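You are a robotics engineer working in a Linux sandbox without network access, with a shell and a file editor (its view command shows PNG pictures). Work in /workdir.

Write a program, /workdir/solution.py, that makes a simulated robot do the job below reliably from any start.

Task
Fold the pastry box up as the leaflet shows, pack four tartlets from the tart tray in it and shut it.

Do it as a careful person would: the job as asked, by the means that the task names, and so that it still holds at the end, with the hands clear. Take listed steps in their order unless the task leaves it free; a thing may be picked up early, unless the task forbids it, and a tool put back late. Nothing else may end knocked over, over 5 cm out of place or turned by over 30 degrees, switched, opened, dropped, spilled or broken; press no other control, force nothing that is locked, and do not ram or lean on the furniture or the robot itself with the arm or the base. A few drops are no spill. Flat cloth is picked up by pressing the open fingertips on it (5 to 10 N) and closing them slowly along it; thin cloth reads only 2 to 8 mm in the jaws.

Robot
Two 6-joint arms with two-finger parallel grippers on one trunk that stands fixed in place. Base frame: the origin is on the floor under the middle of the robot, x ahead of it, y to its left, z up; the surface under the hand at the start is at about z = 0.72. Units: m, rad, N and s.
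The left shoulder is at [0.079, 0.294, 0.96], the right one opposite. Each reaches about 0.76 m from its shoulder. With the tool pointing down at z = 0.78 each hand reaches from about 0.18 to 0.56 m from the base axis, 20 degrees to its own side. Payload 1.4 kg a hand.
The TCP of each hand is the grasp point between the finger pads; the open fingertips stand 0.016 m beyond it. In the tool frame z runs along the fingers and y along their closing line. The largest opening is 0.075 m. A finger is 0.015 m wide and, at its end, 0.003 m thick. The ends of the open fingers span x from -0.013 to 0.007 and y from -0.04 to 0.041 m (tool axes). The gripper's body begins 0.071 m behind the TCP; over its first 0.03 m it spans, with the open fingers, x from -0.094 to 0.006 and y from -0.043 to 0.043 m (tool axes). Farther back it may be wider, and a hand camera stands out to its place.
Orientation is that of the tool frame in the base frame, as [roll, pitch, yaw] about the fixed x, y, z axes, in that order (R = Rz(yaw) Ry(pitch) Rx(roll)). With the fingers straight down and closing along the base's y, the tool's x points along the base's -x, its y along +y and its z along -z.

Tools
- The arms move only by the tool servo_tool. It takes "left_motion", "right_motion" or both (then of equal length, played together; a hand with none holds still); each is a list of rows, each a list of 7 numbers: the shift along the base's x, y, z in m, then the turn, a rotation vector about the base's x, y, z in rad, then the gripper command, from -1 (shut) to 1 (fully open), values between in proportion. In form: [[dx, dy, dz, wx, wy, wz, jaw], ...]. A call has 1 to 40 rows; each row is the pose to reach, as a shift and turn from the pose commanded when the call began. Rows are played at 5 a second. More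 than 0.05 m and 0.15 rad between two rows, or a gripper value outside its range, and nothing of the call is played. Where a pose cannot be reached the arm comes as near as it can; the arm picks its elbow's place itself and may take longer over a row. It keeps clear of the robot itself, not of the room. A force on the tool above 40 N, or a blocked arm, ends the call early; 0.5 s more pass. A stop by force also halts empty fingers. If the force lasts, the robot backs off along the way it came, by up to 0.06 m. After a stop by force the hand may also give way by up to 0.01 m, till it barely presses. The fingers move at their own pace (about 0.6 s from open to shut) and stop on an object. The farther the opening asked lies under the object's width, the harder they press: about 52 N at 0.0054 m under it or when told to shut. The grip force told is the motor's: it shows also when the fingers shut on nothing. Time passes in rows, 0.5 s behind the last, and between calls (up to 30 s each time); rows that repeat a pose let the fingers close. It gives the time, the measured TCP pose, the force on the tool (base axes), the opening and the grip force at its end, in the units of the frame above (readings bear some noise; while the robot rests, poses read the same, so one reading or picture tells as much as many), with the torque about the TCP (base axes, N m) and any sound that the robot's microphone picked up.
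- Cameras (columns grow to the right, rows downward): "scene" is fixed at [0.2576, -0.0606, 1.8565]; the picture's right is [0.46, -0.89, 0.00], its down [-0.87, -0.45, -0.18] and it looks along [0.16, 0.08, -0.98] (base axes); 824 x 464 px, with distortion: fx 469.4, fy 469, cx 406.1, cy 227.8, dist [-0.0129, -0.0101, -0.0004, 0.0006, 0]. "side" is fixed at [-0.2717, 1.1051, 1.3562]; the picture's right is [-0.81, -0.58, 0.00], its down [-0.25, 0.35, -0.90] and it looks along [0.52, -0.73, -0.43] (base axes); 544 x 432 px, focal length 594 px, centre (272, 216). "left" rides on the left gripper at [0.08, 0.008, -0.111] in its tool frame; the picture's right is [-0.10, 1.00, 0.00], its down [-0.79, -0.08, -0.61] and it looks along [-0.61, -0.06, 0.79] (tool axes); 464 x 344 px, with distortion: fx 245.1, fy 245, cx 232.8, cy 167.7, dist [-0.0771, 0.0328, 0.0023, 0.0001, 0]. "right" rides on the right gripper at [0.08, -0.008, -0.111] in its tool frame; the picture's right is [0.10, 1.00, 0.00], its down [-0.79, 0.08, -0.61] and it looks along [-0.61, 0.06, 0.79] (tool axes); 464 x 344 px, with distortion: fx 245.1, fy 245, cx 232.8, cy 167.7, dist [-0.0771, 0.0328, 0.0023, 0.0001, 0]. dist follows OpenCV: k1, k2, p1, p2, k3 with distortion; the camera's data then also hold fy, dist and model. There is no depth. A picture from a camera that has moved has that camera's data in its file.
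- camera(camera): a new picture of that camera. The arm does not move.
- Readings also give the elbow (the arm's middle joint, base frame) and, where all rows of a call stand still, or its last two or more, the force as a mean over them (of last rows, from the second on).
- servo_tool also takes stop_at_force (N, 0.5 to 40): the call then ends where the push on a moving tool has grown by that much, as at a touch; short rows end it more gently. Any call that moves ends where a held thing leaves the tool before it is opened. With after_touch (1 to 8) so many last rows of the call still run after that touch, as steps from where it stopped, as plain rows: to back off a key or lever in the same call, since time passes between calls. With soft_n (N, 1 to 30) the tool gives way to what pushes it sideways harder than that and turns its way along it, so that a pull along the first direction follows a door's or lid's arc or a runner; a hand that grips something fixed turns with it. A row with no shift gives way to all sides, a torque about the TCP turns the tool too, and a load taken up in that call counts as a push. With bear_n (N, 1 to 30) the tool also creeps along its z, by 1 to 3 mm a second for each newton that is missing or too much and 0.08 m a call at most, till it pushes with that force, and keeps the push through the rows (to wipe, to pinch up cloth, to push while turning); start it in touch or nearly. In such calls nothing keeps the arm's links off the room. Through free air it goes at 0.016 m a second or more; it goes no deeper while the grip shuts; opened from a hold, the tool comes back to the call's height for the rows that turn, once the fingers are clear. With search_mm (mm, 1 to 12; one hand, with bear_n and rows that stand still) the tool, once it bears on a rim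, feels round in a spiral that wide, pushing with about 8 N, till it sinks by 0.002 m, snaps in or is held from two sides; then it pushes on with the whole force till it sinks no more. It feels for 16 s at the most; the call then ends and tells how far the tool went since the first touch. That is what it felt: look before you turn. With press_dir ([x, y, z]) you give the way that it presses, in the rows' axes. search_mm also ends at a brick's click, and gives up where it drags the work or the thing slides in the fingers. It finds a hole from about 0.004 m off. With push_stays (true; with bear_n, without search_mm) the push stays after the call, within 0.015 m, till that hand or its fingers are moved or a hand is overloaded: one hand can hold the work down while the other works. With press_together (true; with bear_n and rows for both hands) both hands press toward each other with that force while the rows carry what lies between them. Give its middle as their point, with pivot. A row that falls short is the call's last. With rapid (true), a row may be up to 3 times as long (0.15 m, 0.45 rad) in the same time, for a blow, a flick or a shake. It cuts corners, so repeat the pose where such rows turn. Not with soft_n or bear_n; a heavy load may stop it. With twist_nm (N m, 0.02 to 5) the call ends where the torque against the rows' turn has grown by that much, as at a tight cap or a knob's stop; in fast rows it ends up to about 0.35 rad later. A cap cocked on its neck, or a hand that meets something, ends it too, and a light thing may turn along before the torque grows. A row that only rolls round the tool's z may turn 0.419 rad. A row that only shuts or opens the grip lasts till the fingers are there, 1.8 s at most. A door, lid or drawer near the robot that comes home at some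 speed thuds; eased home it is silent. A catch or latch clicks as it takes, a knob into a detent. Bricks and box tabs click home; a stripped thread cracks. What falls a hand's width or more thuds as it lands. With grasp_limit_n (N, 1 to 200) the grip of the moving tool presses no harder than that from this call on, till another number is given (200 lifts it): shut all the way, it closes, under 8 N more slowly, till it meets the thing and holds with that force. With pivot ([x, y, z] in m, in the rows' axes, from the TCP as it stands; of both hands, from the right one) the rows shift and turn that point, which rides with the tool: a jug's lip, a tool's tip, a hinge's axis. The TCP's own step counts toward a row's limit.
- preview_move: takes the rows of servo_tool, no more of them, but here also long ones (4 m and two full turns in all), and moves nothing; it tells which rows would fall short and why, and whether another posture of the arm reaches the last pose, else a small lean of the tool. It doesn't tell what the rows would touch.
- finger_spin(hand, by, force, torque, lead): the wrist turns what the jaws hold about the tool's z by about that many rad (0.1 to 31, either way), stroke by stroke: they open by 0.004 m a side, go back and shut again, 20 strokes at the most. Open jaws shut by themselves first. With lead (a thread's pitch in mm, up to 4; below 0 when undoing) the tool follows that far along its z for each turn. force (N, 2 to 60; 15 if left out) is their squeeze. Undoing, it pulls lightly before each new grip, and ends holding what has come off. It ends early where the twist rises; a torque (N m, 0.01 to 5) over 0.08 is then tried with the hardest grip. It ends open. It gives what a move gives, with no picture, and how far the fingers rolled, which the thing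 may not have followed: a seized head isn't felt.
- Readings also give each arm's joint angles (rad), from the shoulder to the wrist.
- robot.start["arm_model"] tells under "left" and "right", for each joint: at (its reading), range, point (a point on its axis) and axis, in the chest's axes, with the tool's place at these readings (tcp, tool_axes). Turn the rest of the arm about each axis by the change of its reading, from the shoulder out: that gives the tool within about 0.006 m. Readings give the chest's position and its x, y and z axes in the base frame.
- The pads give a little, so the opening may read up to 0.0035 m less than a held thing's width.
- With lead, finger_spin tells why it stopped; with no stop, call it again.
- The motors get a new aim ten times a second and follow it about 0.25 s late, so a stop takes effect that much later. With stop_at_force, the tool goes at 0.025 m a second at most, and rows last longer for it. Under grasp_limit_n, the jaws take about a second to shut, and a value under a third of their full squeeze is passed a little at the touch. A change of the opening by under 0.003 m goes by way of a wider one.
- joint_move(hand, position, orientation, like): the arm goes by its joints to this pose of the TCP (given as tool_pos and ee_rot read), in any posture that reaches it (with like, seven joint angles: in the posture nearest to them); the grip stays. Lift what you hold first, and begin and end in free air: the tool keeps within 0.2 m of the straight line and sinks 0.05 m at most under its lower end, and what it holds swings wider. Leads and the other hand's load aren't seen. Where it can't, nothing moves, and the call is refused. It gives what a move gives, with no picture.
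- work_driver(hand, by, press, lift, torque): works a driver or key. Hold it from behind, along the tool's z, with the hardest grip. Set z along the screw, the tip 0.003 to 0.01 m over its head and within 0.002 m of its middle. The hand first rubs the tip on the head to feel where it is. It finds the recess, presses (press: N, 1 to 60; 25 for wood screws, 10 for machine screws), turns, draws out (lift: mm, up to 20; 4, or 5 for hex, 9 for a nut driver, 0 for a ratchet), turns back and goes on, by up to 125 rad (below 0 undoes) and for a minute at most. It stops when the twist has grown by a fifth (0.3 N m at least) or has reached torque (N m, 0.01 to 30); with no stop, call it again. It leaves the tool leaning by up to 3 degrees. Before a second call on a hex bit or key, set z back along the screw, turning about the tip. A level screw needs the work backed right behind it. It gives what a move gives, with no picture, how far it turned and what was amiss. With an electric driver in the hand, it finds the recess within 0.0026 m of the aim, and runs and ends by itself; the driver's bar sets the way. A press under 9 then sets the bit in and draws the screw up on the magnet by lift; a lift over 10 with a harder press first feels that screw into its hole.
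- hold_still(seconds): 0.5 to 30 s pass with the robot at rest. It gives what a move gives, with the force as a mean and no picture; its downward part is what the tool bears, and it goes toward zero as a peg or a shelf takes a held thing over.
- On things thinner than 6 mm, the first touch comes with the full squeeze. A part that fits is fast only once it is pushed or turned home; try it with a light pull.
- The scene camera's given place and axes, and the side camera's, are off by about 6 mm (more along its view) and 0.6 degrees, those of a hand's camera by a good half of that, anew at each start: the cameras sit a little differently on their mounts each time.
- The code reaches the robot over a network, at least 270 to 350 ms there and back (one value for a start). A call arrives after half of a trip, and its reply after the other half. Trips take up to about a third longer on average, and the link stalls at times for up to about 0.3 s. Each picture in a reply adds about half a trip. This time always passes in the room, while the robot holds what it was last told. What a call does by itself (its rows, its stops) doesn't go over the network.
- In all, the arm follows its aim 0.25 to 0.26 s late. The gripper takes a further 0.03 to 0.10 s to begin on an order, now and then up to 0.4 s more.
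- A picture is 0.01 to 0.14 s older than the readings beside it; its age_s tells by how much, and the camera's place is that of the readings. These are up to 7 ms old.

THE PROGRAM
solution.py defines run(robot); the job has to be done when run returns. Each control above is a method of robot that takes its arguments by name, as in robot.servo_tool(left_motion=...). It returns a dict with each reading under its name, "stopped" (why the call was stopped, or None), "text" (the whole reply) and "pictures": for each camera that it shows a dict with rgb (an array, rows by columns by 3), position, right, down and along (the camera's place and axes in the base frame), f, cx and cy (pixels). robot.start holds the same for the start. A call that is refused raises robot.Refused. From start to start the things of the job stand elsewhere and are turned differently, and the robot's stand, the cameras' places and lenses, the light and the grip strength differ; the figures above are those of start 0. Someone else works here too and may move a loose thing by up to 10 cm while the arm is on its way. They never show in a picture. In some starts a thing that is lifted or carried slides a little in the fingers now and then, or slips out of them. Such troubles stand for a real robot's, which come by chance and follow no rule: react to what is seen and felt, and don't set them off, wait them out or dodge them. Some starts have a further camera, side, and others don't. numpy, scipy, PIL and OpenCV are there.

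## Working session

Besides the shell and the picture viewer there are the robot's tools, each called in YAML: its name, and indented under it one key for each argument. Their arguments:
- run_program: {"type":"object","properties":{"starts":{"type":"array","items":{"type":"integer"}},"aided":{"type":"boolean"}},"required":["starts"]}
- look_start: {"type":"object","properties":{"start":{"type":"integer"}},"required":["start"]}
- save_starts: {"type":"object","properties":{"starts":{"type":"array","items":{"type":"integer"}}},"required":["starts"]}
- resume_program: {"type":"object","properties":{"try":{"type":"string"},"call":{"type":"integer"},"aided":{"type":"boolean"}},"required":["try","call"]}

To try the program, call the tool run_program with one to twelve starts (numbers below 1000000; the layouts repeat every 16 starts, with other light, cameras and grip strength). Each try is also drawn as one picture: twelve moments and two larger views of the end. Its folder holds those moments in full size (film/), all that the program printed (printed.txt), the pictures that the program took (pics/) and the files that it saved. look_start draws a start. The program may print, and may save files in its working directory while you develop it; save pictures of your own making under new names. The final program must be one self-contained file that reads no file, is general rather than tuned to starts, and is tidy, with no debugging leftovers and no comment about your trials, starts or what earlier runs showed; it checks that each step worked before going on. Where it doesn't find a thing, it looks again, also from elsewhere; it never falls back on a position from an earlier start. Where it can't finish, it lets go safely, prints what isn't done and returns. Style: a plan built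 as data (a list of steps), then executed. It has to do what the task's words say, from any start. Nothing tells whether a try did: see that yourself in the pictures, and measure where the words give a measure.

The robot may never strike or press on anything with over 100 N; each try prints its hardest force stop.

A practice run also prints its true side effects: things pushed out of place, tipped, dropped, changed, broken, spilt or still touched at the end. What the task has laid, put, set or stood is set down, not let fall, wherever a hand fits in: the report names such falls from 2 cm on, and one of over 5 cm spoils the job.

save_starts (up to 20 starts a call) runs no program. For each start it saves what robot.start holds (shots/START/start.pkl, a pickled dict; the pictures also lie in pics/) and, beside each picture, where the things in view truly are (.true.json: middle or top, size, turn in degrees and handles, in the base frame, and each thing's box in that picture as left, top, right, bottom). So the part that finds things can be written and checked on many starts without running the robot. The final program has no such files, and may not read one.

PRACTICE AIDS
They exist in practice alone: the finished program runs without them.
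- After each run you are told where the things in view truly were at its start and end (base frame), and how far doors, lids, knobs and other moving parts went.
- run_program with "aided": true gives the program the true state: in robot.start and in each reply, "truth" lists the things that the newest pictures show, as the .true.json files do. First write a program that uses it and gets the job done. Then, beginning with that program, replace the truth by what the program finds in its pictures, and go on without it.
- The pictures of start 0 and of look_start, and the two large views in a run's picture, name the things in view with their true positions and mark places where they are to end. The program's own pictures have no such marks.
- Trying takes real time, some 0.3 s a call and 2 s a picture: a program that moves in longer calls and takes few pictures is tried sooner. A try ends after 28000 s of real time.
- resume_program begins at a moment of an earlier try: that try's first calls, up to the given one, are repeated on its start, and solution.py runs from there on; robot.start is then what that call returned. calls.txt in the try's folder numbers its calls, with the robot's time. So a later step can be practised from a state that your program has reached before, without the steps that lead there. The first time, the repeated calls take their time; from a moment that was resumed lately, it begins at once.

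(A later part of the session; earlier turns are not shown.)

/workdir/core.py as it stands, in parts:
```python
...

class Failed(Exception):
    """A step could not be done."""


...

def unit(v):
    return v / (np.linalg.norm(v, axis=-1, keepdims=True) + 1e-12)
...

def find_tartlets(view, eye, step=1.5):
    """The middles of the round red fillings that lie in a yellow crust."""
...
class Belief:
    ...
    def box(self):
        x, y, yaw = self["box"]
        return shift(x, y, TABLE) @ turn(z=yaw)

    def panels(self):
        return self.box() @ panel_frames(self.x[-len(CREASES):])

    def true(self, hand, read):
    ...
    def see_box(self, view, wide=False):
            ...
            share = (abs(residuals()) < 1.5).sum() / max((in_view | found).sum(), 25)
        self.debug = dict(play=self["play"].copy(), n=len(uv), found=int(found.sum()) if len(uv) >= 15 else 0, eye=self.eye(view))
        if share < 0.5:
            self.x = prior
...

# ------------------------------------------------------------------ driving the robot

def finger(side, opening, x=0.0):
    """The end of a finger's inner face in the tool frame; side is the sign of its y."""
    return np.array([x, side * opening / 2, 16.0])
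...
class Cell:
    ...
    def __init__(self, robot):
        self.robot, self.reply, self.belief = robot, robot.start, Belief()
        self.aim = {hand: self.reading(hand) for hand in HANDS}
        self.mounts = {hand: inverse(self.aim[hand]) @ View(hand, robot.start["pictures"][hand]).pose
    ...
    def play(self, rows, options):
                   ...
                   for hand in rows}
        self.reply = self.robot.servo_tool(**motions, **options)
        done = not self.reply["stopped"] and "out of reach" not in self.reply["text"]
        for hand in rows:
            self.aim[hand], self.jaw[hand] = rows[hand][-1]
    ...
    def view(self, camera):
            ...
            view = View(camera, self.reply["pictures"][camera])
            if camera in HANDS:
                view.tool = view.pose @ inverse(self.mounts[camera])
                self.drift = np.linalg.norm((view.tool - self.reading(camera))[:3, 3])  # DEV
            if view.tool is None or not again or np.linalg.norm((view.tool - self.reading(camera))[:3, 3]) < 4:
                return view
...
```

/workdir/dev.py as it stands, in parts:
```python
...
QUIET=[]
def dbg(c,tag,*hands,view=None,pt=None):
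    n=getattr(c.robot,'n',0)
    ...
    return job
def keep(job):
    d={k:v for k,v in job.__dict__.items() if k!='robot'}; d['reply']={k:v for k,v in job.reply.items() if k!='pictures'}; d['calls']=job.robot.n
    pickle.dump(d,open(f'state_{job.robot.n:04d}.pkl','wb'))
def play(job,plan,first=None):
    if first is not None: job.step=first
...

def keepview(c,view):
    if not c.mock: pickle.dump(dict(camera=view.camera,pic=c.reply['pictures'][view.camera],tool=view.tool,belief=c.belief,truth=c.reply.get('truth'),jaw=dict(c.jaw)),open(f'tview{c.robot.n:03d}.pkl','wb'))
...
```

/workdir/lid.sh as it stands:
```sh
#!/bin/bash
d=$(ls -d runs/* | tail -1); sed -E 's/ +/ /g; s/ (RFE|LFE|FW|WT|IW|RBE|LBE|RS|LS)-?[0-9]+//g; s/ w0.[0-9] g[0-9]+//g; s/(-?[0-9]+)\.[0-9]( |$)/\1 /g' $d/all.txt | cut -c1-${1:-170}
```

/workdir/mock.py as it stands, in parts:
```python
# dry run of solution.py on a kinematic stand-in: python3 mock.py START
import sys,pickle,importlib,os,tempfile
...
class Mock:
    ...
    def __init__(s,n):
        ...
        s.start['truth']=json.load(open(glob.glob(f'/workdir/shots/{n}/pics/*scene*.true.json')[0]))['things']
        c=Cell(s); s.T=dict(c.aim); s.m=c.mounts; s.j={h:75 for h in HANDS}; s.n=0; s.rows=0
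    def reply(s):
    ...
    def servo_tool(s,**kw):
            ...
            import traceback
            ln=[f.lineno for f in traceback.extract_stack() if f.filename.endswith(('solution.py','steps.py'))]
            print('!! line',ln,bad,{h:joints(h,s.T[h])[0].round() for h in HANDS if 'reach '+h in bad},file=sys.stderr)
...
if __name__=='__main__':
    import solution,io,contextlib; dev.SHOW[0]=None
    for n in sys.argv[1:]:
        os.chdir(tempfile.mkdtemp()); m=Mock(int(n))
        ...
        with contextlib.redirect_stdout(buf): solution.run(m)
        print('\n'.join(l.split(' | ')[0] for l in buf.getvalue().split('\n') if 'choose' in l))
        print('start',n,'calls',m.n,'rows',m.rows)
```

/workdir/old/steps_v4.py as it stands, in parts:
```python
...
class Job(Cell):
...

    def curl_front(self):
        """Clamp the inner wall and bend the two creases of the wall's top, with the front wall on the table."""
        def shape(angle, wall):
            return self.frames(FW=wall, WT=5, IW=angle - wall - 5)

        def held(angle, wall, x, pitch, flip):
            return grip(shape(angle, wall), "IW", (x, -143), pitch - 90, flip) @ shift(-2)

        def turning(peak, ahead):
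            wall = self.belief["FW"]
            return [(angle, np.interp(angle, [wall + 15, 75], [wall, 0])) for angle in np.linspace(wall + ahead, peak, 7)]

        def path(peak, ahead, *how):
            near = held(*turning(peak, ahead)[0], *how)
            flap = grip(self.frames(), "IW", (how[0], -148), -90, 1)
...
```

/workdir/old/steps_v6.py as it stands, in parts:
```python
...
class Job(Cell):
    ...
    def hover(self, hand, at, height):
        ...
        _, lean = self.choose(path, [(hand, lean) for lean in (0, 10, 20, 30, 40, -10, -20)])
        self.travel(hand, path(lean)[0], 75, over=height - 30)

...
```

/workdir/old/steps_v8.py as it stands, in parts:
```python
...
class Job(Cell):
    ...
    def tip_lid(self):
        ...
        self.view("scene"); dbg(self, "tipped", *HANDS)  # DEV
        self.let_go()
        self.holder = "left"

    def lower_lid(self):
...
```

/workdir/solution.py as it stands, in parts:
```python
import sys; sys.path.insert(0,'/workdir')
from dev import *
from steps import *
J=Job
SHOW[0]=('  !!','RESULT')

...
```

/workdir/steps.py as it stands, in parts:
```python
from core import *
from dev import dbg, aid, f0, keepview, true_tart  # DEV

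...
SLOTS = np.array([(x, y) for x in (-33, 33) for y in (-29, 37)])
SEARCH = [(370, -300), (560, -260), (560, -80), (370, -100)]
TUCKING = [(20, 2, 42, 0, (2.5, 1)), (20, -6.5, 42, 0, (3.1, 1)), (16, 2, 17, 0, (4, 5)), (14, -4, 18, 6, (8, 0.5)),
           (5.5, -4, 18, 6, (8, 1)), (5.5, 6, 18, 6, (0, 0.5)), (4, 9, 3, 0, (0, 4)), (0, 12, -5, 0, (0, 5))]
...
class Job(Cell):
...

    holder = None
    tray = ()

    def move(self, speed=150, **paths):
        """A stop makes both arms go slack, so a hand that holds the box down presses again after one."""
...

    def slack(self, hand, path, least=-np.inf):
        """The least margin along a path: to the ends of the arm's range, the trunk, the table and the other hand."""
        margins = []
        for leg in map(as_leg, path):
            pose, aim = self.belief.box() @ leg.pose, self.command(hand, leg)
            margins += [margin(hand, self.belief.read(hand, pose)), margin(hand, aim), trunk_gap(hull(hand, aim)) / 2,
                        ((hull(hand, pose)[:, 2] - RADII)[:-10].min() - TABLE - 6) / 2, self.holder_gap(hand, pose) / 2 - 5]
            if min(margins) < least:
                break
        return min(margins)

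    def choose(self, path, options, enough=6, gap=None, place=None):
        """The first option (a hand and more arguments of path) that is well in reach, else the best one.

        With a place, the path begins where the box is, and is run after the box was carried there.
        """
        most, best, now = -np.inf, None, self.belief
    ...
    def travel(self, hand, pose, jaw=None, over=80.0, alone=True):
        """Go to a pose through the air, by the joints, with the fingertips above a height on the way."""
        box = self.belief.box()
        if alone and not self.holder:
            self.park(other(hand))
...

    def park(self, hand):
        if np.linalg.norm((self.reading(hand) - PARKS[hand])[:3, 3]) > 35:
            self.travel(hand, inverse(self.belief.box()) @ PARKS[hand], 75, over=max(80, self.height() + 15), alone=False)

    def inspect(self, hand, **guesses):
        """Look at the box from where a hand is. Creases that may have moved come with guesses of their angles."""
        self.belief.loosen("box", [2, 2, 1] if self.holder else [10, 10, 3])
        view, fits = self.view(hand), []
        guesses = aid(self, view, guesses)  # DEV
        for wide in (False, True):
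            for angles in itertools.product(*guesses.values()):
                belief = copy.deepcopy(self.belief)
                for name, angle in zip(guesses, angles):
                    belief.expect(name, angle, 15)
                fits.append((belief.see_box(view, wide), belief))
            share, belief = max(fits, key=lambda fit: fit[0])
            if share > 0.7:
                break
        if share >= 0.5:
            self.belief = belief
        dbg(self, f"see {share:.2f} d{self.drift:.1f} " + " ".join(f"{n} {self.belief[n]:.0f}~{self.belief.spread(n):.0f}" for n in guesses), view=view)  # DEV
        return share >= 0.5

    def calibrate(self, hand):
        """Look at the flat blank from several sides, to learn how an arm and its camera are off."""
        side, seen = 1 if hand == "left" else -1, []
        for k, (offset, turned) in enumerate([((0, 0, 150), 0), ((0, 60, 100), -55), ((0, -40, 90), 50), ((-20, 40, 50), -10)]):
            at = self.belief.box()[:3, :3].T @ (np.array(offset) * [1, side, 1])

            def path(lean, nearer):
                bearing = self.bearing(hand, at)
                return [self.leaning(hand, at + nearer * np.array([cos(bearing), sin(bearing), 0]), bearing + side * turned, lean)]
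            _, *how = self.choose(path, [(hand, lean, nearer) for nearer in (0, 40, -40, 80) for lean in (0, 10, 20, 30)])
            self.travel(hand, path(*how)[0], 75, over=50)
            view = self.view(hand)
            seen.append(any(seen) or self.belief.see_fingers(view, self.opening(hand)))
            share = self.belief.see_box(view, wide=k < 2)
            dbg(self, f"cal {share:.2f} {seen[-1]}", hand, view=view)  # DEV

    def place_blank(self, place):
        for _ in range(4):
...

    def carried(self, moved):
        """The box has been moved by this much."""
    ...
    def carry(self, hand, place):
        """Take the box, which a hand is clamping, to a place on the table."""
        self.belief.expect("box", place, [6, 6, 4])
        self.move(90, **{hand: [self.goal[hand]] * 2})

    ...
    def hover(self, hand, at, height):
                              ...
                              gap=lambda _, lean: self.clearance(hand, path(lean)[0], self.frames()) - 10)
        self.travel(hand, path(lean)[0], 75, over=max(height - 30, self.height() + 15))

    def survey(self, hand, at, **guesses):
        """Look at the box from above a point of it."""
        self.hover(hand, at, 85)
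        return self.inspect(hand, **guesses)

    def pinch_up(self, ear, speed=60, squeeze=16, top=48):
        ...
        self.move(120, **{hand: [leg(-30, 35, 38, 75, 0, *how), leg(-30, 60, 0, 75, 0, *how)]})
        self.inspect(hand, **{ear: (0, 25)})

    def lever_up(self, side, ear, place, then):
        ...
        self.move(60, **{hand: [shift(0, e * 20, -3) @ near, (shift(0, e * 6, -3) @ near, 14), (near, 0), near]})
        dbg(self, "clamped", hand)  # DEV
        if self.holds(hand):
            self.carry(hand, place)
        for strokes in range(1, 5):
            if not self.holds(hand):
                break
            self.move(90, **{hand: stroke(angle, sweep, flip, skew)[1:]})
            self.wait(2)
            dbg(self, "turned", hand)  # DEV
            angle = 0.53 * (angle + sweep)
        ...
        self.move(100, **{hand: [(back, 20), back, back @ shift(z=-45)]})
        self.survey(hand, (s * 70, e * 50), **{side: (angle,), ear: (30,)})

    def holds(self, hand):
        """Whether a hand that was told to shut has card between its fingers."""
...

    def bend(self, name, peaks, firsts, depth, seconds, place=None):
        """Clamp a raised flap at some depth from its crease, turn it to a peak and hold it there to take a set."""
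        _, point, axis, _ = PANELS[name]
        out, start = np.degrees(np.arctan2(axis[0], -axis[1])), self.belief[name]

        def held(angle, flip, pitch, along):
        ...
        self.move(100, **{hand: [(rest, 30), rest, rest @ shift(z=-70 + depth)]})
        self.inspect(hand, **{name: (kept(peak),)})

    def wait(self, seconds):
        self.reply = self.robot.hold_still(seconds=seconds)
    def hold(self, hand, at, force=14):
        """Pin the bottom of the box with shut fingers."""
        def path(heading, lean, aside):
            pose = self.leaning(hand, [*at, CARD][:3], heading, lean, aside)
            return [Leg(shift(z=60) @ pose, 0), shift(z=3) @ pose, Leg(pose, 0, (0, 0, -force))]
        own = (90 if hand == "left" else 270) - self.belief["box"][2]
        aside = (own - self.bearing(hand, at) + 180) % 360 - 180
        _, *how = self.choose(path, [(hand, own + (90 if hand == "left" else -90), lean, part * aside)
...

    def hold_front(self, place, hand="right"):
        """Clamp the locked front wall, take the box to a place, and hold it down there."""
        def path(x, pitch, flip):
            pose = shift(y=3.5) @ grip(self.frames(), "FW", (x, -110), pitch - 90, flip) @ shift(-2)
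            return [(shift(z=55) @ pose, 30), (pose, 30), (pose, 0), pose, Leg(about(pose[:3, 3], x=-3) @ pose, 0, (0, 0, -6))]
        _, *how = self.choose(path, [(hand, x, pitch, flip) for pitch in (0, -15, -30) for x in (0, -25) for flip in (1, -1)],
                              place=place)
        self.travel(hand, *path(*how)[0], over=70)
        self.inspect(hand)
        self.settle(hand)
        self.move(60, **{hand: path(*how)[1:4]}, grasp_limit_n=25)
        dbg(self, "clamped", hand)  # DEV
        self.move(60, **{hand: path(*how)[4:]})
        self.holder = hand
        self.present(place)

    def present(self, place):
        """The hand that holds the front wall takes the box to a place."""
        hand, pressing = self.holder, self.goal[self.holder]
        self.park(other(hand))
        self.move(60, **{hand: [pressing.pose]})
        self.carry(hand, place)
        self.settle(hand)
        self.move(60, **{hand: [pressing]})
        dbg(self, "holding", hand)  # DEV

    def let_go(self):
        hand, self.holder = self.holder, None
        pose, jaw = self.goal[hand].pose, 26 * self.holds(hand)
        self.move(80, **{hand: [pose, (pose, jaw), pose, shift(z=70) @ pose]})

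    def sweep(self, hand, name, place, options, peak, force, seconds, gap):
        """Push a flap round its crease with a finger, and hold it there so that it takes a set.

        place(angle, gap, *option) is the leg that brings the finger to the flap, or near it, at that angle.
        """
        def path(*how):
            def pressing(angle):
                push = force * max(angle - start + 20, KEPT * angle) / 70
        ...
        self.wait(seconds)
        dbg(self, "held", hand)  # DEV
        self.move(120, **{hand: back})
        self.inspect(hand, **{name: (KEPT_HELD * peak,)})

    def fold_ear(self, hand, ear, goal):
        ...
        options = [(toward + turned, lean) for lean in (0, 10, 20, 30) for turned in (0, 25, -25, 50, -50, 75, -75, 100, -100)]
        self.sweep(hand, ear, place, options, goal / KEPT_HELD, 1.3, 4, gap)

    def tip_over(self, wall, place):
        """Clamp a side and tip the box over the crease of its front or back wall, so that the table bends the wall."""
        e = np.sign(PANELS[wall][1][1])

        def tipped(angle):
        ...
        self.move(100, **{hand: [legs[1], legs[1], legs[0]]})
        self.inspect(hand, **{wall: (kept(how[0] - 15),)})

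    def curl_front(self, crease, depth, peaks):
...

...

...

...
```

```bash
cd /workdir && sed -n 31,48p runs/067_start10/all.txt | cut -c1-150; for r in 076 077 078 083 084; do echo $r; grep -B2 -E 'step [23][0-9] let_go' runs/${r}_start7/all.txt | tail -3| sed -E 's/ (RFE|LFE|FW|WT|IW|RBE|LBE|RS|LS)-?[0-9]+//g' | cut -c1-130; done; sed -n '362,372p' runs/089_start7/calls.txt | cut -c1-220
```

```text
choose left 0 34 -1 -20 slack 3
42 see 0.97 d0.7  | box 2 -1 2 y1 t0 RBE24 
46 clamped | l 110.2 96.0 32.8 F 1 2 2 w1.6 g54 | box 9 -4 1 y1 t0 RBE57 
48 turned | l 93.5 93.4 41.1 F -1 1 2 w1.6 g54 | box 14 -10 1 y2 t0 RS33 RBE56 
choose left 18 34 -1 -2 slack 3
49 again | l 98.6 94.0 29.8 F -0 1 3 w2.8 g54 | box 8 -18 1 y-1 t0 RS16 RBE36 
51 turned | l 80.5 88.1 36.7 F -1 0 3 w2.0 g54 | box 15 -21 1 y1 t0 RS48 RBE51 
choose left 28 34 -1 8 slack 4
52 again | l 94.8 94.9 29.1 F 0 0 1 w0.0 g41 | box 14 -22 1 y0 t0 RS24 RBE30 
choose left 0 85 slack 26
57 see 0.10 d0.4  | box 13 -27 1 y-26 t0 RS24 RBE29 
== step 5 lever_up ['RS', 'RBE'] call 58 t122 | box 13 -27 1 y-26 t0 RS24 RBE29 
choose left 90 0 slack 9
60 see 0.09 d0.6  | box 13 -27 1 y-26 t0 RS24 RBE29 
66 closed | l -105.7 112.1 -7.7 F -2 -0 12 w22.9 | box 13 -27 1 y-26 t0 RS24 RBE29 
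67 rolled | l -109.7 87.4 -5.7 F -4 5 4 w0.0 g8 | box 13 -27 1 y-26 t0 RBE29 
70 see 0.07 d0.7  | box 13 -27 1 y-26 t0 RBE29 
choose left 90 0 slack 9
076
242 see 0.99 d0.7  | box 1 2 1 y-1 t0 
== step 19 lock_front ['right'] call 243 t568 | box 1 2 1 y-1 t0 
== step 20 let_go [] call 245 t573 | box 1 2 1 y-1 t0 
077
367 holding | r -24.7 -77.2 25.4 F -3 -1 10 w9.3 g23 | box -4 9 1 y1 t0 LW86 TUCK90 
== step 29 present [] call 368 t868 | box -4 9 1 y1 t0 LW86 TUCK90 
== step 30 let_go [] call 370 t872 | box -12 -8 1 y-1 t0 LW86 TUCK90 
078
365 holding | r -24.8 -77.5 25.6 F -1 -1 11 w9.1 g22 | box -3 8 1 y0 t0 LW86 TUCK90 
== step 29 present [] call 366 t867 | box -3 8 1 y0 t0 LW86 TUCK90 
== step 30 let_go [] call 368 t871 | box -10 -24 1 y0 t0 BW22 LW86 TUCK90 
083
344 holding | r -21.7 -81.6 24.6 F 2 1 10 w10.1 g28 | box 9 1 1 y-5 t0 BW24 
== step 30 present [] call 345 t824 | box 9 1 1 y-5 t0 BW24 
== step 31 let_go [] call 347 t828 | box 9 -1 1 y-5 t0 BW24 
084
348 holding | r -25.3 -84.3 24.4 F -3 2 11 w9.0 g23 | box -3 3 1 y0 t0 BW45 LW55 
== step 30 present [] call 349 t832 | box -3 3 1 y0 t0 BW45 LW55 
== step 31 let_go [] call 351 t836 | box -3 3 1 y0 t0 BW45 LW55 
362 858.1 s servo_tool
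363 860.4 s servo_tool
364 861.7 s servo_tool
365 862.8 s servo_tool
366 863.9 s servo_tool
367 865.1 s servo_tool
368 866.5 s hold_still
369 869.3 s servo_tool
370 870.6 s hold_still
371 874.4 s servo_tool
372 874.8 s camera
```

```bash
cd /workdir && python3 - <<'EOF'
import re
s=open('core.py').read()
s=s.replace('''class Failed(Exception):
    """A step could not be done."""
''','''class Failed(Exception):
    """A try at a step went wrong."""
''')
s=s.replace('''def unit(v):''','''def standing(x, y, yaw):
    """The pose of a thing on the bench."""
    return shift(x, y, TABLE) @ turn(z=yaw)


def about(point, x=0.0, y=0.0, z=0.0):
    return shift(*point) @ turn(x, y, z) @ shift(*-np.array(point))


def unit(v):''')
s=s.replace('''        x, y, yaw = self["box"]
        return shift(x, y, TABLE) @ turn(z=yaw)

    def panels(self):
        return self.box() @ panel_frames(self.x[-len(CREASES):])
''','''        return standing(*self["box"])

    def panels(self):
        return self.box() @ panel_frames(self.x[-len(CREASES):])
''')
s=s.replace('''def find_tartlets(view, eye, step=1.5):''','''def search_box(view, eye, frames, near, step=4, half=85):
    """For turns all round, how well the box's shape covers the brown on the bench at best: rows of score, x, y, yaw."""
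    grid, uv, shown = from_above(view, eye, 0, step)
    red, yellow, green = (sample(image, uv) for image in (view.red, view.yellow, view.smooth[..., 1].copy()))
    grey = shown & (red + yellow < np.percentile((red + yellow)[shown], 10) + 0.12)
    off = np.hypot((red - np.median(red[grey]) - 0.18) / 0.07, (yellow - np.median(yellow[grey]) - 0.29) / 0.15)
    card = np.clip(3 - 3 * off, -1, 1) * (shown & ((off < 1) | (green > 0.5 * np.percentile(green[grey], 75))))
    card, eye, rows = np.pad(card.astype(np.float32), half), eye[:3, 3] - [*near, TABLE], []
    for yaw in range(-90, 270, 4):
        inside = np.zeros((2 * half + 1,) * 2, np.float32)
        for frame, outline in zip(frames, OUTLINES):
            corners = apply(turn(z=yaw) @ frame, np.c_[outline, np.zeros(len(outline))])
            cast = eye[:2] + (corners - eye)[:, :2] * eye[2] / np.maximum(eye[2] - corners[:, 2:], 50)
            cv2.fillConvexPoly(inside, np.round(cast[:, ::-1] / step + half).astype(np.int32), 1)
        score = cv2.matchTemplate(card, 2 * inside - cv2.dilate(inside, np.ones((11, 11))), cv2.TM_CCORR)
        _, most, _, (column, row) = cv2.minMaxLoc(score)
        rows.append([most, *grid[row, column], yaw])
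    return np.array(rows)


def find_tartlets(view, eye, step=1.5):''')
s=s.replace('''

# ------------------------------------------------------------------ driving the robot
''','''
    def find_box(self, view):
        """Search a whole picture for the box, either way round. Returns the share that fits, and the new belief."""
        rows, fits = search_box(view, self.eye(view), panel_frames(self.x[-len(CREASES):]), self["box"][:2]), []
        best = rows[rows[:, 0].argmax()]
        for row in best, max(rows[cos(rows[:, 3] - best[3]) < 0], key=lambda row: row[0]):
            belief = copy.deepcopy(self)
            belief.expect("box", row[1:], [12, 12, 4])
            fits.append((belief.see_box(view) * max(0, row[0]) / max(1, best[0]), belief))
        return max(fits, key=lambda fit: fit[0])


# ------------------------------------------------------------------ driving the robot
''')
open('core.py','w').write(s)
EOF
cat > t18.py <<'EOF'
import pickle,glob,json,time,sys
from core import *
for d in sorted(glob.glob('shots/*'),key=lambda d:int(d[6:])):
    st=pickle.load(open(f'{d}/start.pkl','rb')); out=[d[6:]]
    T=json.load(open(glob.glob(f'{d}/pics/*scene.true.json')[0]))['things']; b=[t for t in T if t['name']=='pastry box'][0]
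    for cam in ('scene','left'):
        p=st['pictures'][cam]; v=View(cam,p)
        if cam=='left':
            v.tool=shift(*1000*np.array(st['left_tool_pos'])); v.tool[:3,:3]=Rotation.from_euler('xyz',st['left_ee_rot']).as_matrix()
        t=time.time(); s,B=Belief().find_box(v); e=B['box']-[*1000*np.array(b['centre'][:2]),b['yaw']]; e[2]=(e[2]+180)%360-180
        out.append('%s %.2f %s %.1fs'%(cam,s,e.round(),time.time()-t))
    print(*out,len(find_tartlets(View('scene',st['pictures']['scene']),View('scene',st['pictures']['scene']).pose)))
EOF
python3 t18.py
```

```text
0 scene 0.82 [ -5. -13.  -0.] 0.5s left 0.94 [-11.  -2.   3.] 1.1s 4
1 scene 0.68 [-7.  0. -0.] 0.5s left 1.00 [-9.  3. -3.] 1.1s 2
2 scene 0.96 [ 6.  1. -1.] 0.5s left 0.95 [ 5. 17.  4.] 1.2s 4
3 scene 0.88 [-2. -9. -0.] 0.5s left 0.91 [-9. -8. -2.] 1.2s 4
4 scene 0.53 [-4. -8.  0.] 0.5s left 0.97 [-11.   0.   1.] 1.2s 4
5 scene 0.70 [-2. -5. -1.] 0.5s left 1.00 [-12.  -4.  -1.] 1.0s 4
6 scene 0.99 [ 8.  3. -0.] 0.5s left 0.99 [-10. -14.  -1.] 1.1s 3
7 scene 0.78 [10.  7. -0.] 0.5s left 0.92 [ 1. -9. -2.] 1.2s 4
8 scene 0.98 [ 7. -0. -1.] 0.6s left 0.98 [ 2.  3. -1.] 1.2s 4
9 scene 0.89 [-3. -5. -1.] 0.6s left 0.89 [-8. -3. -2.] 1.2s 4
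10 scene 0.69 [  2. -11.   1.] 0.5s left 0.92 [-9. -9.  1.] 1.2s 4
11 scene 0.58 [-5. -8. -0.] 0.6s left 0.93 [-9. -4. -1.] 1.3s 3
12 scene 0.98 [-5. -9. -1.] 0.5s left 0.98 [ 7. -5. -2.] 1.2s 3
13 scene 0.80 [ 0.  3. -1.] 0.6s left 0.96 [ 1. 10.  3.] 1.2s 4
14 scene 0.87 [ 9.  9. -1.] 0.6s left 0.90 [-10.  12.   4.] 1.1s 4
15 scene 0.98 [ -3. -10.   1.] 0.5s left 0.99 [-16.   5.   3.] 1.0s 4
```

```bash
cd /workdir && python3 - <<'EOF'
s=open('steps.py').read()
def rep(a,b,n=1):
    global s
    assert s.count(a)>=1,a
    assert n==0 or s.count(a)==n,(a,s.count(a))
    s=s.replace(a,b)
def cut(a,b,new):
    global s
    i=s.index(a); j=s.index(b,i) if b else len(s)
    s=s[:i]+new+s[j:]
rep('from dev import dbg, aid, f0, keepview, true_tart  # DEV','from dev import dbg, aid, f0, keepview, true_tart, begin, finished  # DEV')
rep('''def about(point, x=0.0, y=0.0, z=0.0):
    return shift(*point) @ turn(x, y, z) @ shift(*-np.array(point))


''','')
rep('SEARCH = [(370, -300), (560, -260), (560, -80), (370, -100)]\n','''TRAY = np.array(symmetric([(160, -50), (160, 50)]), float)
LOOKOUTS = {"left": [(380, 200), (420, 0), (380, 400)], "right": [(370, -300), (560, -260), (560, -80), (370, -100)]}
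''')
cut('    holder = None\n','    def move(','''    holder = None  # the hand that holds the box down
    tray = None  # the tray's pose
    target = None  # the place where the box is meant to be
    outward = 0.0  # how much farther out the blank has to lie while it is flat, to stay on the bench
    relocated = False  # whether the box was searched for anew before this try
    packed = loose = ()  # the tartlets in the box, and where the others lie in the room

''')
cut('    def slack(','    def choose(','''    def slack(self, hand, path, least=-np.inf):
        """The least margin along a path: to the ends of the arm's range, the trunk, the bench, the tray and the other hand."""
        margins = []
        for leg in map(as_leg, path):
            pose, aim = self.belief.box() @ leg.pose, self.command(hand, leg)
            balls = hull(hand, pose)[:-10]
            above = balls[:, 2] - TABLE - 6
            if self.tray is not None:
                above = np.minimum(above, np.maximum(above - 22, beyond(TRAY, apply(inverse(self.tray), balls))))
            margins += [margin(hand, self.belief.read(hand, pose)), margin(hand, aim), trunk_gap(hull(hand, aim)) / 2,
                        (above - RADII[:-10]).min() / 2, self.holder_gap(hand, pose) / 2 - 5]
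            if min(margins) < least:
                break
        return min(margins)

''')
rep('''        box = self.belief.box()
        if alone and not self.holder:''','''        box, over = self.belief.box(), max(over, self.height() + 15)
        if alone and not self.holder:''')
cut('    def park(','    def carried(','''    def park(self, hand):
        if np.linalg.norm((self.reading(hand) - PARKS[hand])[:3, 3]) > 35:
            self.travel(hand, self.in_box(PARKS[hand]), 75, alone=False)

    def in_box(self, pose):
        return inverse(self.belief.box()) @ pose

    def inspect(self, hand, *guesses):
        """Look at the box from where a hand is. Each guess gives angles that creases may now have, the likeliest first."""
        self.belief.loosen("box", [2, 2, 1] if self.holder else [10, 10, 3])
        view, before, fits = self.view(hand), self.belief["box"][:2], []
        aid(self, view, guesses)  # DEV
        for wide in (False, True):
            for k, guess in enumerate(guesses or [{}]):
                belief = copy.deepcopy(self.belief)
                for name, angle in guess.items():
                    belief.expect(name, angle, 15)
                fits.append((belief.see_box(view, wide) - 0.03 * (k > 0), belief))
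            share, belief = max(fits, key=lambda fit: fit[0])
            if share > 0.7:
                break
        self.belief = belief if share >= 0.5 else fits[0][1]
        share += self.mock  # DEV
        dbg(self, f"see {share:.2f}", view=view, names=guesses[0] if guesses else ())  # DEV
        if (share < 0.5 or np.linalg.norm(self.belief["box"][:2] - before) > 45) and not (self.holder or self.relocated):
            raise Failed("the box is not where it was")

    def locate(self):
        """Search for the box: with the scene camera, or else with a hand's camera from above the bench."""
        self.let_go()
        for hand in HANDS:
            self.park(hand)
        for camera, at in [("scene", None), *(("left", at) for at in LOOKOUTS["left"])]:
            if at:
                self.hover(camera, self.in_box(standing(*at, 0))[:2, 3], 200)
            view = self.view(camera)
            share, belief = self.belief.find_box(view)
            if self.mock: return  # DEV
            if share >= 0.5:
                self.belief = belief
                dbg(self, f"found {share:.2f} {camera} {f0(belief['box'])}", view=view)  # DEV
                return
            dbg(self, f"not found {share:.2f} {camera} {f0(belief['box'])}", view=view)  # DEV
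        raise Failed("the box is not to be seen")

    def find_things(self):
        """Find the blank, and the tray by the row of tartlets on it."""
        self.locate()
        self.outward = np.clip(self.belief["box"][0] - 385, 0, 30)
        self.count_tartlets()
        if not self.loose:
            raise Failed("no tartlet is to be seen")
        along = np.linalg.svd(self.loose - np.mean(self.loose, 0))[2][0]
        self.tray = standing(*np.mean(self.loose, 0), np.degrees(np.arctan2(along[1], along[0])))

    def calibrate(self, hand):
        """Look at the flat blank from several sides, to learn how an arm and its camera are off."""
        self.locate()
        side, before, mounted, shares = 1 if hand == "left" else -1, copy.deepcopy(self.belief), False, []
        for k, (offset, turned) in enumerate([((0, 0, 150), 0), ((0, 60, 100), -55), ((0, -40, 90), 50), ((-20, 40, 50), -10)]):
            at = self.belief.box()[:3, :3].T @ (np.array(offset) * [1, side, 1])

            def path(lean, nearer):
                bearing = self.bearing(hand, at)
                return [self.leaning(hand, at + nearer * np.array([cos(bearing), sin(bearing), 0]), bearing + side * turned, lean)]
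            _, *how = self.choose(path, [(hand, lean, nearer) for nearer in (0, 40, -40, 80) for lean in (0, 10, 20, 30)])
            self.travel(hand, path(*how)[0], 75, over=50)
            view = self.view(hand)
            mounted = mounted or self.belief.see_fingers(view, self.opening(hand))
            shares.append(self.belief.see_box(view, wide=k < 2))
            dbg(self, f"cal {shares[-1]:.2f} {mounted}", hand, view=view)  # DEV
        self.park(hand)
        share, after = before.find_box(self.view("scene"))
        dbg(self, f"after {share:.2f} {f0(after['box'] - before['box'])}")  # DEV
        if self.mock: return  # DEV
        if np.median(shares) < 0.6 or (share >= 0.7 and np.linalg.norm((after.box() - before.box())[:2, 3]) > 10):
            self.belief = before
            raise Failed("the blank did not lie still")

    def off_tray(self, place, room=8, way=(0, 1, 0)):
        """A place for the box, shifted one way till the box leaves some room to the tray."""
        place = np.array(place) + [self.outward * (self.belief["LS"] < 30), 0, 0]
        rim = on_panels(self.frames(), RIM_PANEL, RIM_POINT)
        for far in range(0, 120, 4):
            if beyond(TRAY, apply(inverse(self.tray) @ standing(*place + far * np.array(way)), rim)).min() > room:
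                break
        return place + far * np.array(way)

    def slide(self, place):
        """Drag the box to a place. One that lies the wrong way round is turned there, its lid passing the robot."""
        self.target = place
        for _ in range(8):
            off = self.belief["box"] - place
            near = np.hypot(*off[:2]) < 25
            if near and abs(off[2]) < 12:
                return
            if abs(off[2]) < 60:
                self.drag(standing(*place))
            else:
                self.drag(standing(place[0] - 15, place[1], place[2] + off[2] - np.clip(off[2], -70, 70) * (np.hypot(*off[:2]) < 45)))
        raise Failed("the box does not slide")

    def place_blank(self, place):
        self.slide(self.off_tray(place))

    def drag(self, goal, hand="left"):
        """Slide the box to a pose with two fingertips pressed on its bottom."""
        def path(lean):
            end = self.in_box(goal)
            turned = turn_between(np.eye(4), end)[2]
            start = self.leaning(hand, [0, 0, 2], 180 - self.belief["box"][2] - turned / 2, lean)
            press, along = np.array([0, 0, -12 if abs(turned) > 12 else -7]), end[:3, 3] / max(30, np.linalg.norm(end[:3, 3]))
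            return [shift(z=12) @ start, start, (start, None, press)] + [
                (between(np.eye(4), end, part) @ start, None, press + 3 * along) for part in (0.1, 0.5, 1)]
        _, lean = self.choose(path, [(hand, lean) for lean in (0, 10, 20, 30)])
        self.travel(hand, shift(z=50) @ path(lean)[0], 70)
        self.inspect(hand)
        self.move(60, **{hand: path(lean)})
        dbg(self, "dragged", hand)  # DEV
        moved = self.pose(hand) @ inverse(path(lean)[1])
        self.move(100, **{hand: [self.pose(hand), shift(z=70) @ self.pose(hand)]})
        self.carried(moved)
        self.inspect(hand)

''')
rep('''        self.belief.expect("box", place, [6, 6, 4])
''','''        self.target = place
        self.belief.expect("box", place, [6, 6, 4])
''')
rep('''    def survey(self, hand, at, **guesses):
        """Look at the box from above a point of it."""
        self.hover(hand, at, 85)
        return self.inspect(hand, **guesses)
''','''    def survey(self, hand, at, *guesses):
        """Look at the box from above a point of it."""
        self.hover(hand, at, 85)
        self.inspect(hand, *guesses)
''')
rep('over=max(height - 30, self.height() + 15))','over=height - 30)')
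rep('self.inspect(hand, **{ear: (0, 25)})','self.inspect(hand, {ear: 23}, {ear: 0})')
rep('self.survey(hand, (s * 70, e * 50), **{side: (angle,), ear: (30,)})','self.survey(hand, (s * 70, e * 50), {side: angle, ear: 30})')
cut('    def holds(','    def bend(','''    def raise_side(self, side, ear, place, then):
        place, then = self.off_tray(place), self.off_tray(then)
        for _ in range(4):
            if self.belief[ear] < 10:
                self.pinch_up(ear)
            elif self.belief[side] < 40:
                self.lever_up(side, ear, place, then)

    def holds(self, hand):
        """Whether a hand that was told to shut has card between its fingers."""
        return self.opening(hand) > 0.8

    def check_hold(self, hand):
        """Back out if the card is not between the fingers."""
        if not self.holds(hand):
            pose, self.holder = self.pose(hand), None if self.holder == hand else self.holder
            self.move(80, **{hand: [pose @ shift(z=-50)]})
            raise Failed("the card is not in the fingers")

''')
rep('''        _, point, axis, _ = PANELS[name]
        out, start =''','''        _, point, axis, _ = PANELS[name]
        place = place and self.off_tray(place)
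        out, start =''')
rep('''        dbg(self, "clamped", hand)  # DEV
        self.move(80, **{hand: legs[4:]})
        self.wait(seconds)
        dbg(self, "turned", hand)  # DEV
''','''        dbg(self, "clamped", hand)  # DEV
        self.check_hold(hand)
        self.move(80, **{hand: legs[4:]})
        self.wait(seconds)
        dbg(self, "turned", hand)  # DEV
        self.check_hold(hand)
''')
rep('self.inspect(hand, **{name: (kept(peak),)})\n\n    def wait','self.inspect(hand, {name: kept(peak)})\n\n    def wait')
rep('''        """Pin the bottom of the box with shut fingers."""
''','''        """Pin the bottom of the box with shut fingers."""
        if self.holder == hand:
            return
        self.let_go()

''')
cut('    def hold_front(','    def sweep(','''    def hold_front(self, place, hand="right"):
        """Clamp the locked front wall, take the box to a place, and hold it down there."""
        def path(x, pitch, flip):
            pose = shift(y=3.5) @ grip(self.frames(), "FW", (x, -110), pitch - 90, flip) @ shift(-2)
            return [(shift(z=55) @ pose, 30), (pose, 30), (pose, 0), pose, Leg(about(pose[:3, 3], x=-3) @ pose, 0, (0, 0, -6))]
        if self.holder == hand:
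            pressing = self.goal[hand]
            if np.allclose(place, self.target, atol=5):
                return
        else:
            self.let_go()
            _, *how = self.choose(path, [(hand, x, pitch, flip) for pitch in (0, -15, -30) for x in (0, -25) for flip in (1, -1)],
                                  place=place)
            self.travel(hand, *path(*how)[0], over=70)
            self.inspect(hand)
            self.settle(hand)
            *legs, pressing = path(*how)
            self.move(60, **{hand: legs[1:]}, grasp_limit_n=25)
            dbg(self, "clamped", hand)  # DEV
            self.check_hold(hand)
            self.move(60, **{hand: [pressing]})
            self.holder = hand
        self.park(other(hand))
        self.move(60, **{hand: [pressing.pose]})
        self.carry(hand, place)
        self.settle(hand)
        self.move(60, **{hand: [pressing]})
        dbg(self, "holding", hand)  # DEV
        self.check_hold(hand)

    def let_go(self):
        """The hand that holds the box down, if there is one, lets go of it."""
        hand, self.holder = self.holder, None
        if hand:
            pose, jaw = self.goal[hand].pose, max(self.jaw[hand], 40 * self.holds(hand))
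            self.move(80, **{hand: [pose, (pose, jaw), pose, shift(z=70) @ pose]})

''')
rep('self.inspect(hand, **{name: (KEPT_HELD * peak,)})','self.inspect(hand, {name: KEPT_HELD * peak}, {name: self.belief[name]})')
rep('''        self.sweep(hand, ear, place, options,''','''        self.hold(other(hand), (0, -45 if e > 0 else 40))
        self.sweep(hand, ear, place, options,''')
rep('''        e = np.sign(PANELS[wall][1][1])
''','''        self.let_go()
        e, place = np.sign(PANELS[wall][1][1]), self.off_tray(place)
''')
rep('''        dbg(self, "clamped", hand)  # DEV
        self.carry(hand, place)
        self.move(80, **{hand: legs[4:]})
        self.wait(5)
        dbg(self, "tipped", hand)  # DEV
''','''        dbg(self, "clamped", hand)  # DEV
        self.check_hold(hand)
        self.carry(hand, place)
        self.check_hold(hand)
        self.move(80, **{hand: legs[4:]})
        self.wait(5)
        dbg(self, "tipped", hand)  # DEV
        self.check_hold(hand)
''')
rep('self.inspect(hand, **{wall: (kept(how[0] - 15),)})','self.inspect(hand, {wall: 29})')
cut('    def curl_front(','        def path(peak, ahead, *how):','''    def curl_front(self):
        """Clamp the inner wall and the wall top together, and bend them up from the front wall, which bears on the table."""
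        self.let_go()
        y = PANELS["WT"][1][1] - 2.5

        def held(angle, wall, x, pitch, flip):
            return grip(self.frames(FW=wall, WT=angle - wall - 2, IW=2), "IW", (x, y), pitch - 90, flip) @ shift(-2)

        def turning(peak, ahead):
            wall = self.belief["FW"]
            first = wall + self.belief["WT"] + ahead
            return [(angle, np.interp(angle, [wall + 15, max(75, first + 30)], [wall, 0])) for angle in np.linspace(first, peak, 7)]

''')
rep('for peak in peaks for ahead in (0, 10, 20)\n','for peak in (125, 118, 110) for ahead in (0, 10, 20)\n')
rep('''        dbg(self, "clamped", hand)  # DEV
        self.move(80, **{hand: legs[4:]})
        dbg(self, "turned", hand)  # DEV
        self.wait(6)
        dbg(self, "held", hand)  # DEV
''','''        dbg(self, "clamped", hand)  # DEV
        self.check_hold(hand)
        self.move(80, **{hand: legs[4:]})
        dbg(self, "turned", hand)  # DEV
        self.wait(6)
        dbg(self, "held", hand)  # DEV
        self.check_hold(hand)
''')
rep('self.inspect(hand, FW=(15,), **{crease: (kept(peak),)})','self.inspect(hand, {"FW": 18, "WT": kept(peak) - 6, "IW": 5})')
rep('''    def lock_front(self, hand):''','''    def roll_front(self):
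        if self.belief["WT"] < 45 and self.angle("FW+WT+IW") < 100:
            self.curl_front()
        self.hold("left", (0, 35), 26)
        self.lock_front("right")

    def lock_front(self, hand):''')
cut('        for press in (7, 10','    def turn_flap(','''        for press in (7, 10, 13, 16, 19, 22):
            low = apply(self.pose(hand), step.point)[2] < 27
            self.trim[hand] *= not low
            step = leg(-90, 5 if low else 26, 0, 28, (0 if low else -1 - press / 8, -press * (0.6 if low else 1)), *how)
            self.move(50, **{hand: [step, step]})
            dbg(self, f"press {press} has {f0(apply(self.pose(hand), step.point))}", hand)  # DEV
            if apply(self.pose(hand), step.point)[2] < 10:
                shut = leg(-88.5, 6, 0, 10, (0, 0), *how)
                self.move(40, **{hand: [shut._replace(jaw=0)] * 4})
                dbg(self, "squeezed", hand)  # DEV
                self.move(40, **{hand: [shut._replace(jaw=12)] * 3 + [shut._replace(jaw=28)] * 2})
                dbg(self, "opened", hand)  # DEV
            if self.clicks > clicks:
                break
        self.move(80, **{hand: [leg(-97, 80, 0, 28, (0, 0), *how)]})
        guesses = [{"FW": 89, "WT": 83, "IW": 97}, {"FW": 55, "WT": 55, "IW": 20}, {"FW": 55, "WT": 25, "IW": 70},
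                   {"FW": 20, "WT": 55, "IW": 20}]
        self.inspect(hand, *guesses if self.clicks > clicks or self.mock else guesses[1:] + guesses[:1])

''')
rep('''        self.travel(hand, paths(*how)[0][0].pose, 62, over=75)
        self.inspect(hand)
''','''        self.travel(hand, paths(*how)[0][0].pose, 62, over=75)
        self.inspect(hand)
        clicks = self.clicks
''')
rep('self.travel(hand, outside, 36, over=self.height() + 15)','self.travel(hand, outside, 36)')
rep('''        dbg(self, "clamped", hand)  # DEV
        self.move(80, **{hand: legs[4:]})
        dbg(self, "turned", hand)  # DEV
        self.settle(hand, within=2)
''','''        dbg(self, "clamped", hand)  # DEV
        self.check_hold(hand)
        self.move(80, **{hand: legs[4:]})
        dbg(self, "turned", hand)  # DEV
        self.settle(hand, within=2)
''')
rep('''        dbg(self, "held", hand)  # DEV
        *back, rest =''','''        dbg(self, "held", hand)  # DEV
        self.check_hold(hand)
        *back, rest =''')
rep('self.inspect(hand, **{"BW": (self.belief["BW"] + 0.6 * last,), name: (kept(peak),)})','self.inspect(hand, {"BW": self.belief["BW"] + 0.6 * last, name: kept(peak)})')
cut('    def raise_lid(','    def tartlets(','''    def raise_lid(self, place):
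        self.hold_front(self.off_tray(place))
        self.turn_flap("BW", "TUCK", [(x, 296, 90 + pitch, flip) for pitch in (0, 15, -15, 30) for x in (0, -30, 30)
                                      for flip in (1, -1)], (100, 92, 86), (0, 15))

    def fold_wing(self, wing, place):
        self.hold_front(self.off_tray(place))
        s = np.sign(PANELS[wing][1][0])
        grips = [(s * 98, 259, 90 - s * out, flip * s) for out, flip in ((30, -1), (15, -1), (45, -1), (45, 1), (60, 1), (0, -1), (-10, -1))]
        for _ in range(3):
            if self.belief[wing] < 84:
                self.turn_flap(wing, wing, grips, (150, 146, 142, 135, 124, 112, 100), (0, 15), ((0, 0), (10, 20), (20, 25)))

    def fold_tuck(self, place):
        self.hold_front(self.off_tray(place))
        self.turn_flap("TUCK", "TUCK", [(x, 299, 90 + pitch, flip) for pitch in (0, 20, -20, 40, -40) for x in (0, -30, 30)
                                        for flip in (1, -1)], (104, 100, 96), (0, 15), ((0, 0), (0, -10), (0, -20)))

    def bring_to_tray(self, place):
        self.hold_front(self.off_tray(place, 16, (-0.4, 1, 0)))
        self.let_go()

''')
cut('    def count_tartlets(','        def held(at, height','''    def count_tartlets(self, hand="right"):
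        """Find the tartlets that are in the box and those that are not; a hand looks for any that the scene hides."""
        self.park(hand)
        known = self.tartlets("scene")
        for spot in [*[self.belief["box"][:2]] * (self.target is not None), *self.loose, *LOOKOUTS[hand]]:
            at = self.in_box(standing(*spot, 0))[:2, 3]
            if len(known) < 4 and all(np.linalg.norm(at - old) > 30 for old in known):
                self.hover(hand, at, 140)
                known += [at for at in self.tartlets(hand) if all(np.linalg.norm(at - old) > 45 for old in known)]
        self.packed = [at for at in known if abs(at).max() < 85]
        self.loose = [apply(self.belief.box(), [*at, 0])[:2] for at in known if abs(at).max() >= 85]
        print("tartlets", [f0(a) for a in self.packed], [f0(a) for a in self.loose])  # DEV

    def pack(self, count):
        misses = 0
        for _ in range(2 * count):
            self.survey("right", (0, 0))
            self.count_tartlets()
            if len(self.packed) >= count or not self.loose:
                break
            misses = 0 if self.pack_one(20 - 7 * (misses % 2)) else misses + 1
            if self.mock: return  # DEV
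        if len(self.packed) < count:
            raise Failed(f"{len(self.packed)} tartlets are in the box")

    def pack_one(self, depth, hand="right"):
        """Take the farthest loose tartlet and set it down in a free corner of the box. Returns whether it was carried."""
''')
cut('        self.survey(hand, (0, 0))\n        self.count_tartlets()\n        home','    def lid_at(','''
        def free(slot):
            return min([58, *(np.linalg.norm(slot - at) for at in packed)]) + np.linalg.norm(slot - home) / 100

        def carries():
            return self.mock or 40 < self.opening(hand) < 62
        home, packed = self.in_box(shift(*shoulder(hand)))[:2, 3], self.packed
        *others, at = sorted((self.in_box(standing(*at, 0))[:2, 3] for at in self.loose), key=lambda at: np.linalg.norm(at - home))
        slot = max(SLOTS, key=free)
        if free(slot) < 56:
            slot = max((np.array(at, float) for at in itertools.product(range(-45, 46, 9), range(-41, 50, 9))), key=free)
        ways = [(tilt, best(at, tilt, 74, others), best(slot, tilt, 64, packed)) for tilt in range(0, 41, 5)]
        tilt, (_, pick), (_, put) = max(ways, key=lambda way: min(way[1][0], way[2][0]) - way[0] / 50)
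        print("choose", f0(at), f0(slot), tilt, pick, put, [f"{min(w[1][0], w[2][0]):.0f}" for w in ways])  # DEV
        self.travel(hand, held(at, 66, tilt, pick), 75, over=70)
        for _ in range(3):
            near = min(self.tartlets(hand), key=lambda found: np.linalg.norm(found - at), default=None)
            if self.mock: near = at  # DEV
            if near is None or np.linalg.norm(near - at) > 45:
                return False
            dbg(self, f"tart {f0(near)} was {f0(at)} true {true_tart(self, near)}", hand, pt=PADS)  # DEV
            at, moved = near, np.linalg.norm(near - at)
            if moved < 12:
                break
            self.move(**{hand: [held(at, 66, tilt, pick)] * 2})
        self.move(100, **{hand: [held(at, 42, tilt, pick)]})
        self.settle(hand)
        self.move(50, **{hand: [held(at, depth, tilt, pick)] * 2})
        dbg(self, "around", hand)  # DEV
        self.move(50, **{hand: [(held(at, depth, tilt, pick), 0)] * 8}, grasp_limit_n=6)
        dbg(self, f"gripped {true_tart(self, at)}", hand)  # DEV
        if carries():
            self.move(100, **{hand: [held(at, 64, tilt, pick), held(slot, 64, tilt, put)]})
            self.settle(hand)
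            dbg(self, f"over {true_tart(self, slot)}", hand)  # DEV
        if not carries():
            self.move(60, **{hand: [(self.pose(hand), 70), shift(z=50) @ self.pose(hand)]})
            return False
        down = held(slot, 19, tilt, put)
        self.move(50, **{hand: [down, Leg(down, None, (0, 0, -1)), Leg(down, None, (0, 0, -1))]})
        self.settle(hand)
        dbg(self, f"down {true_tart(self, slot)}", hand)  # DEV
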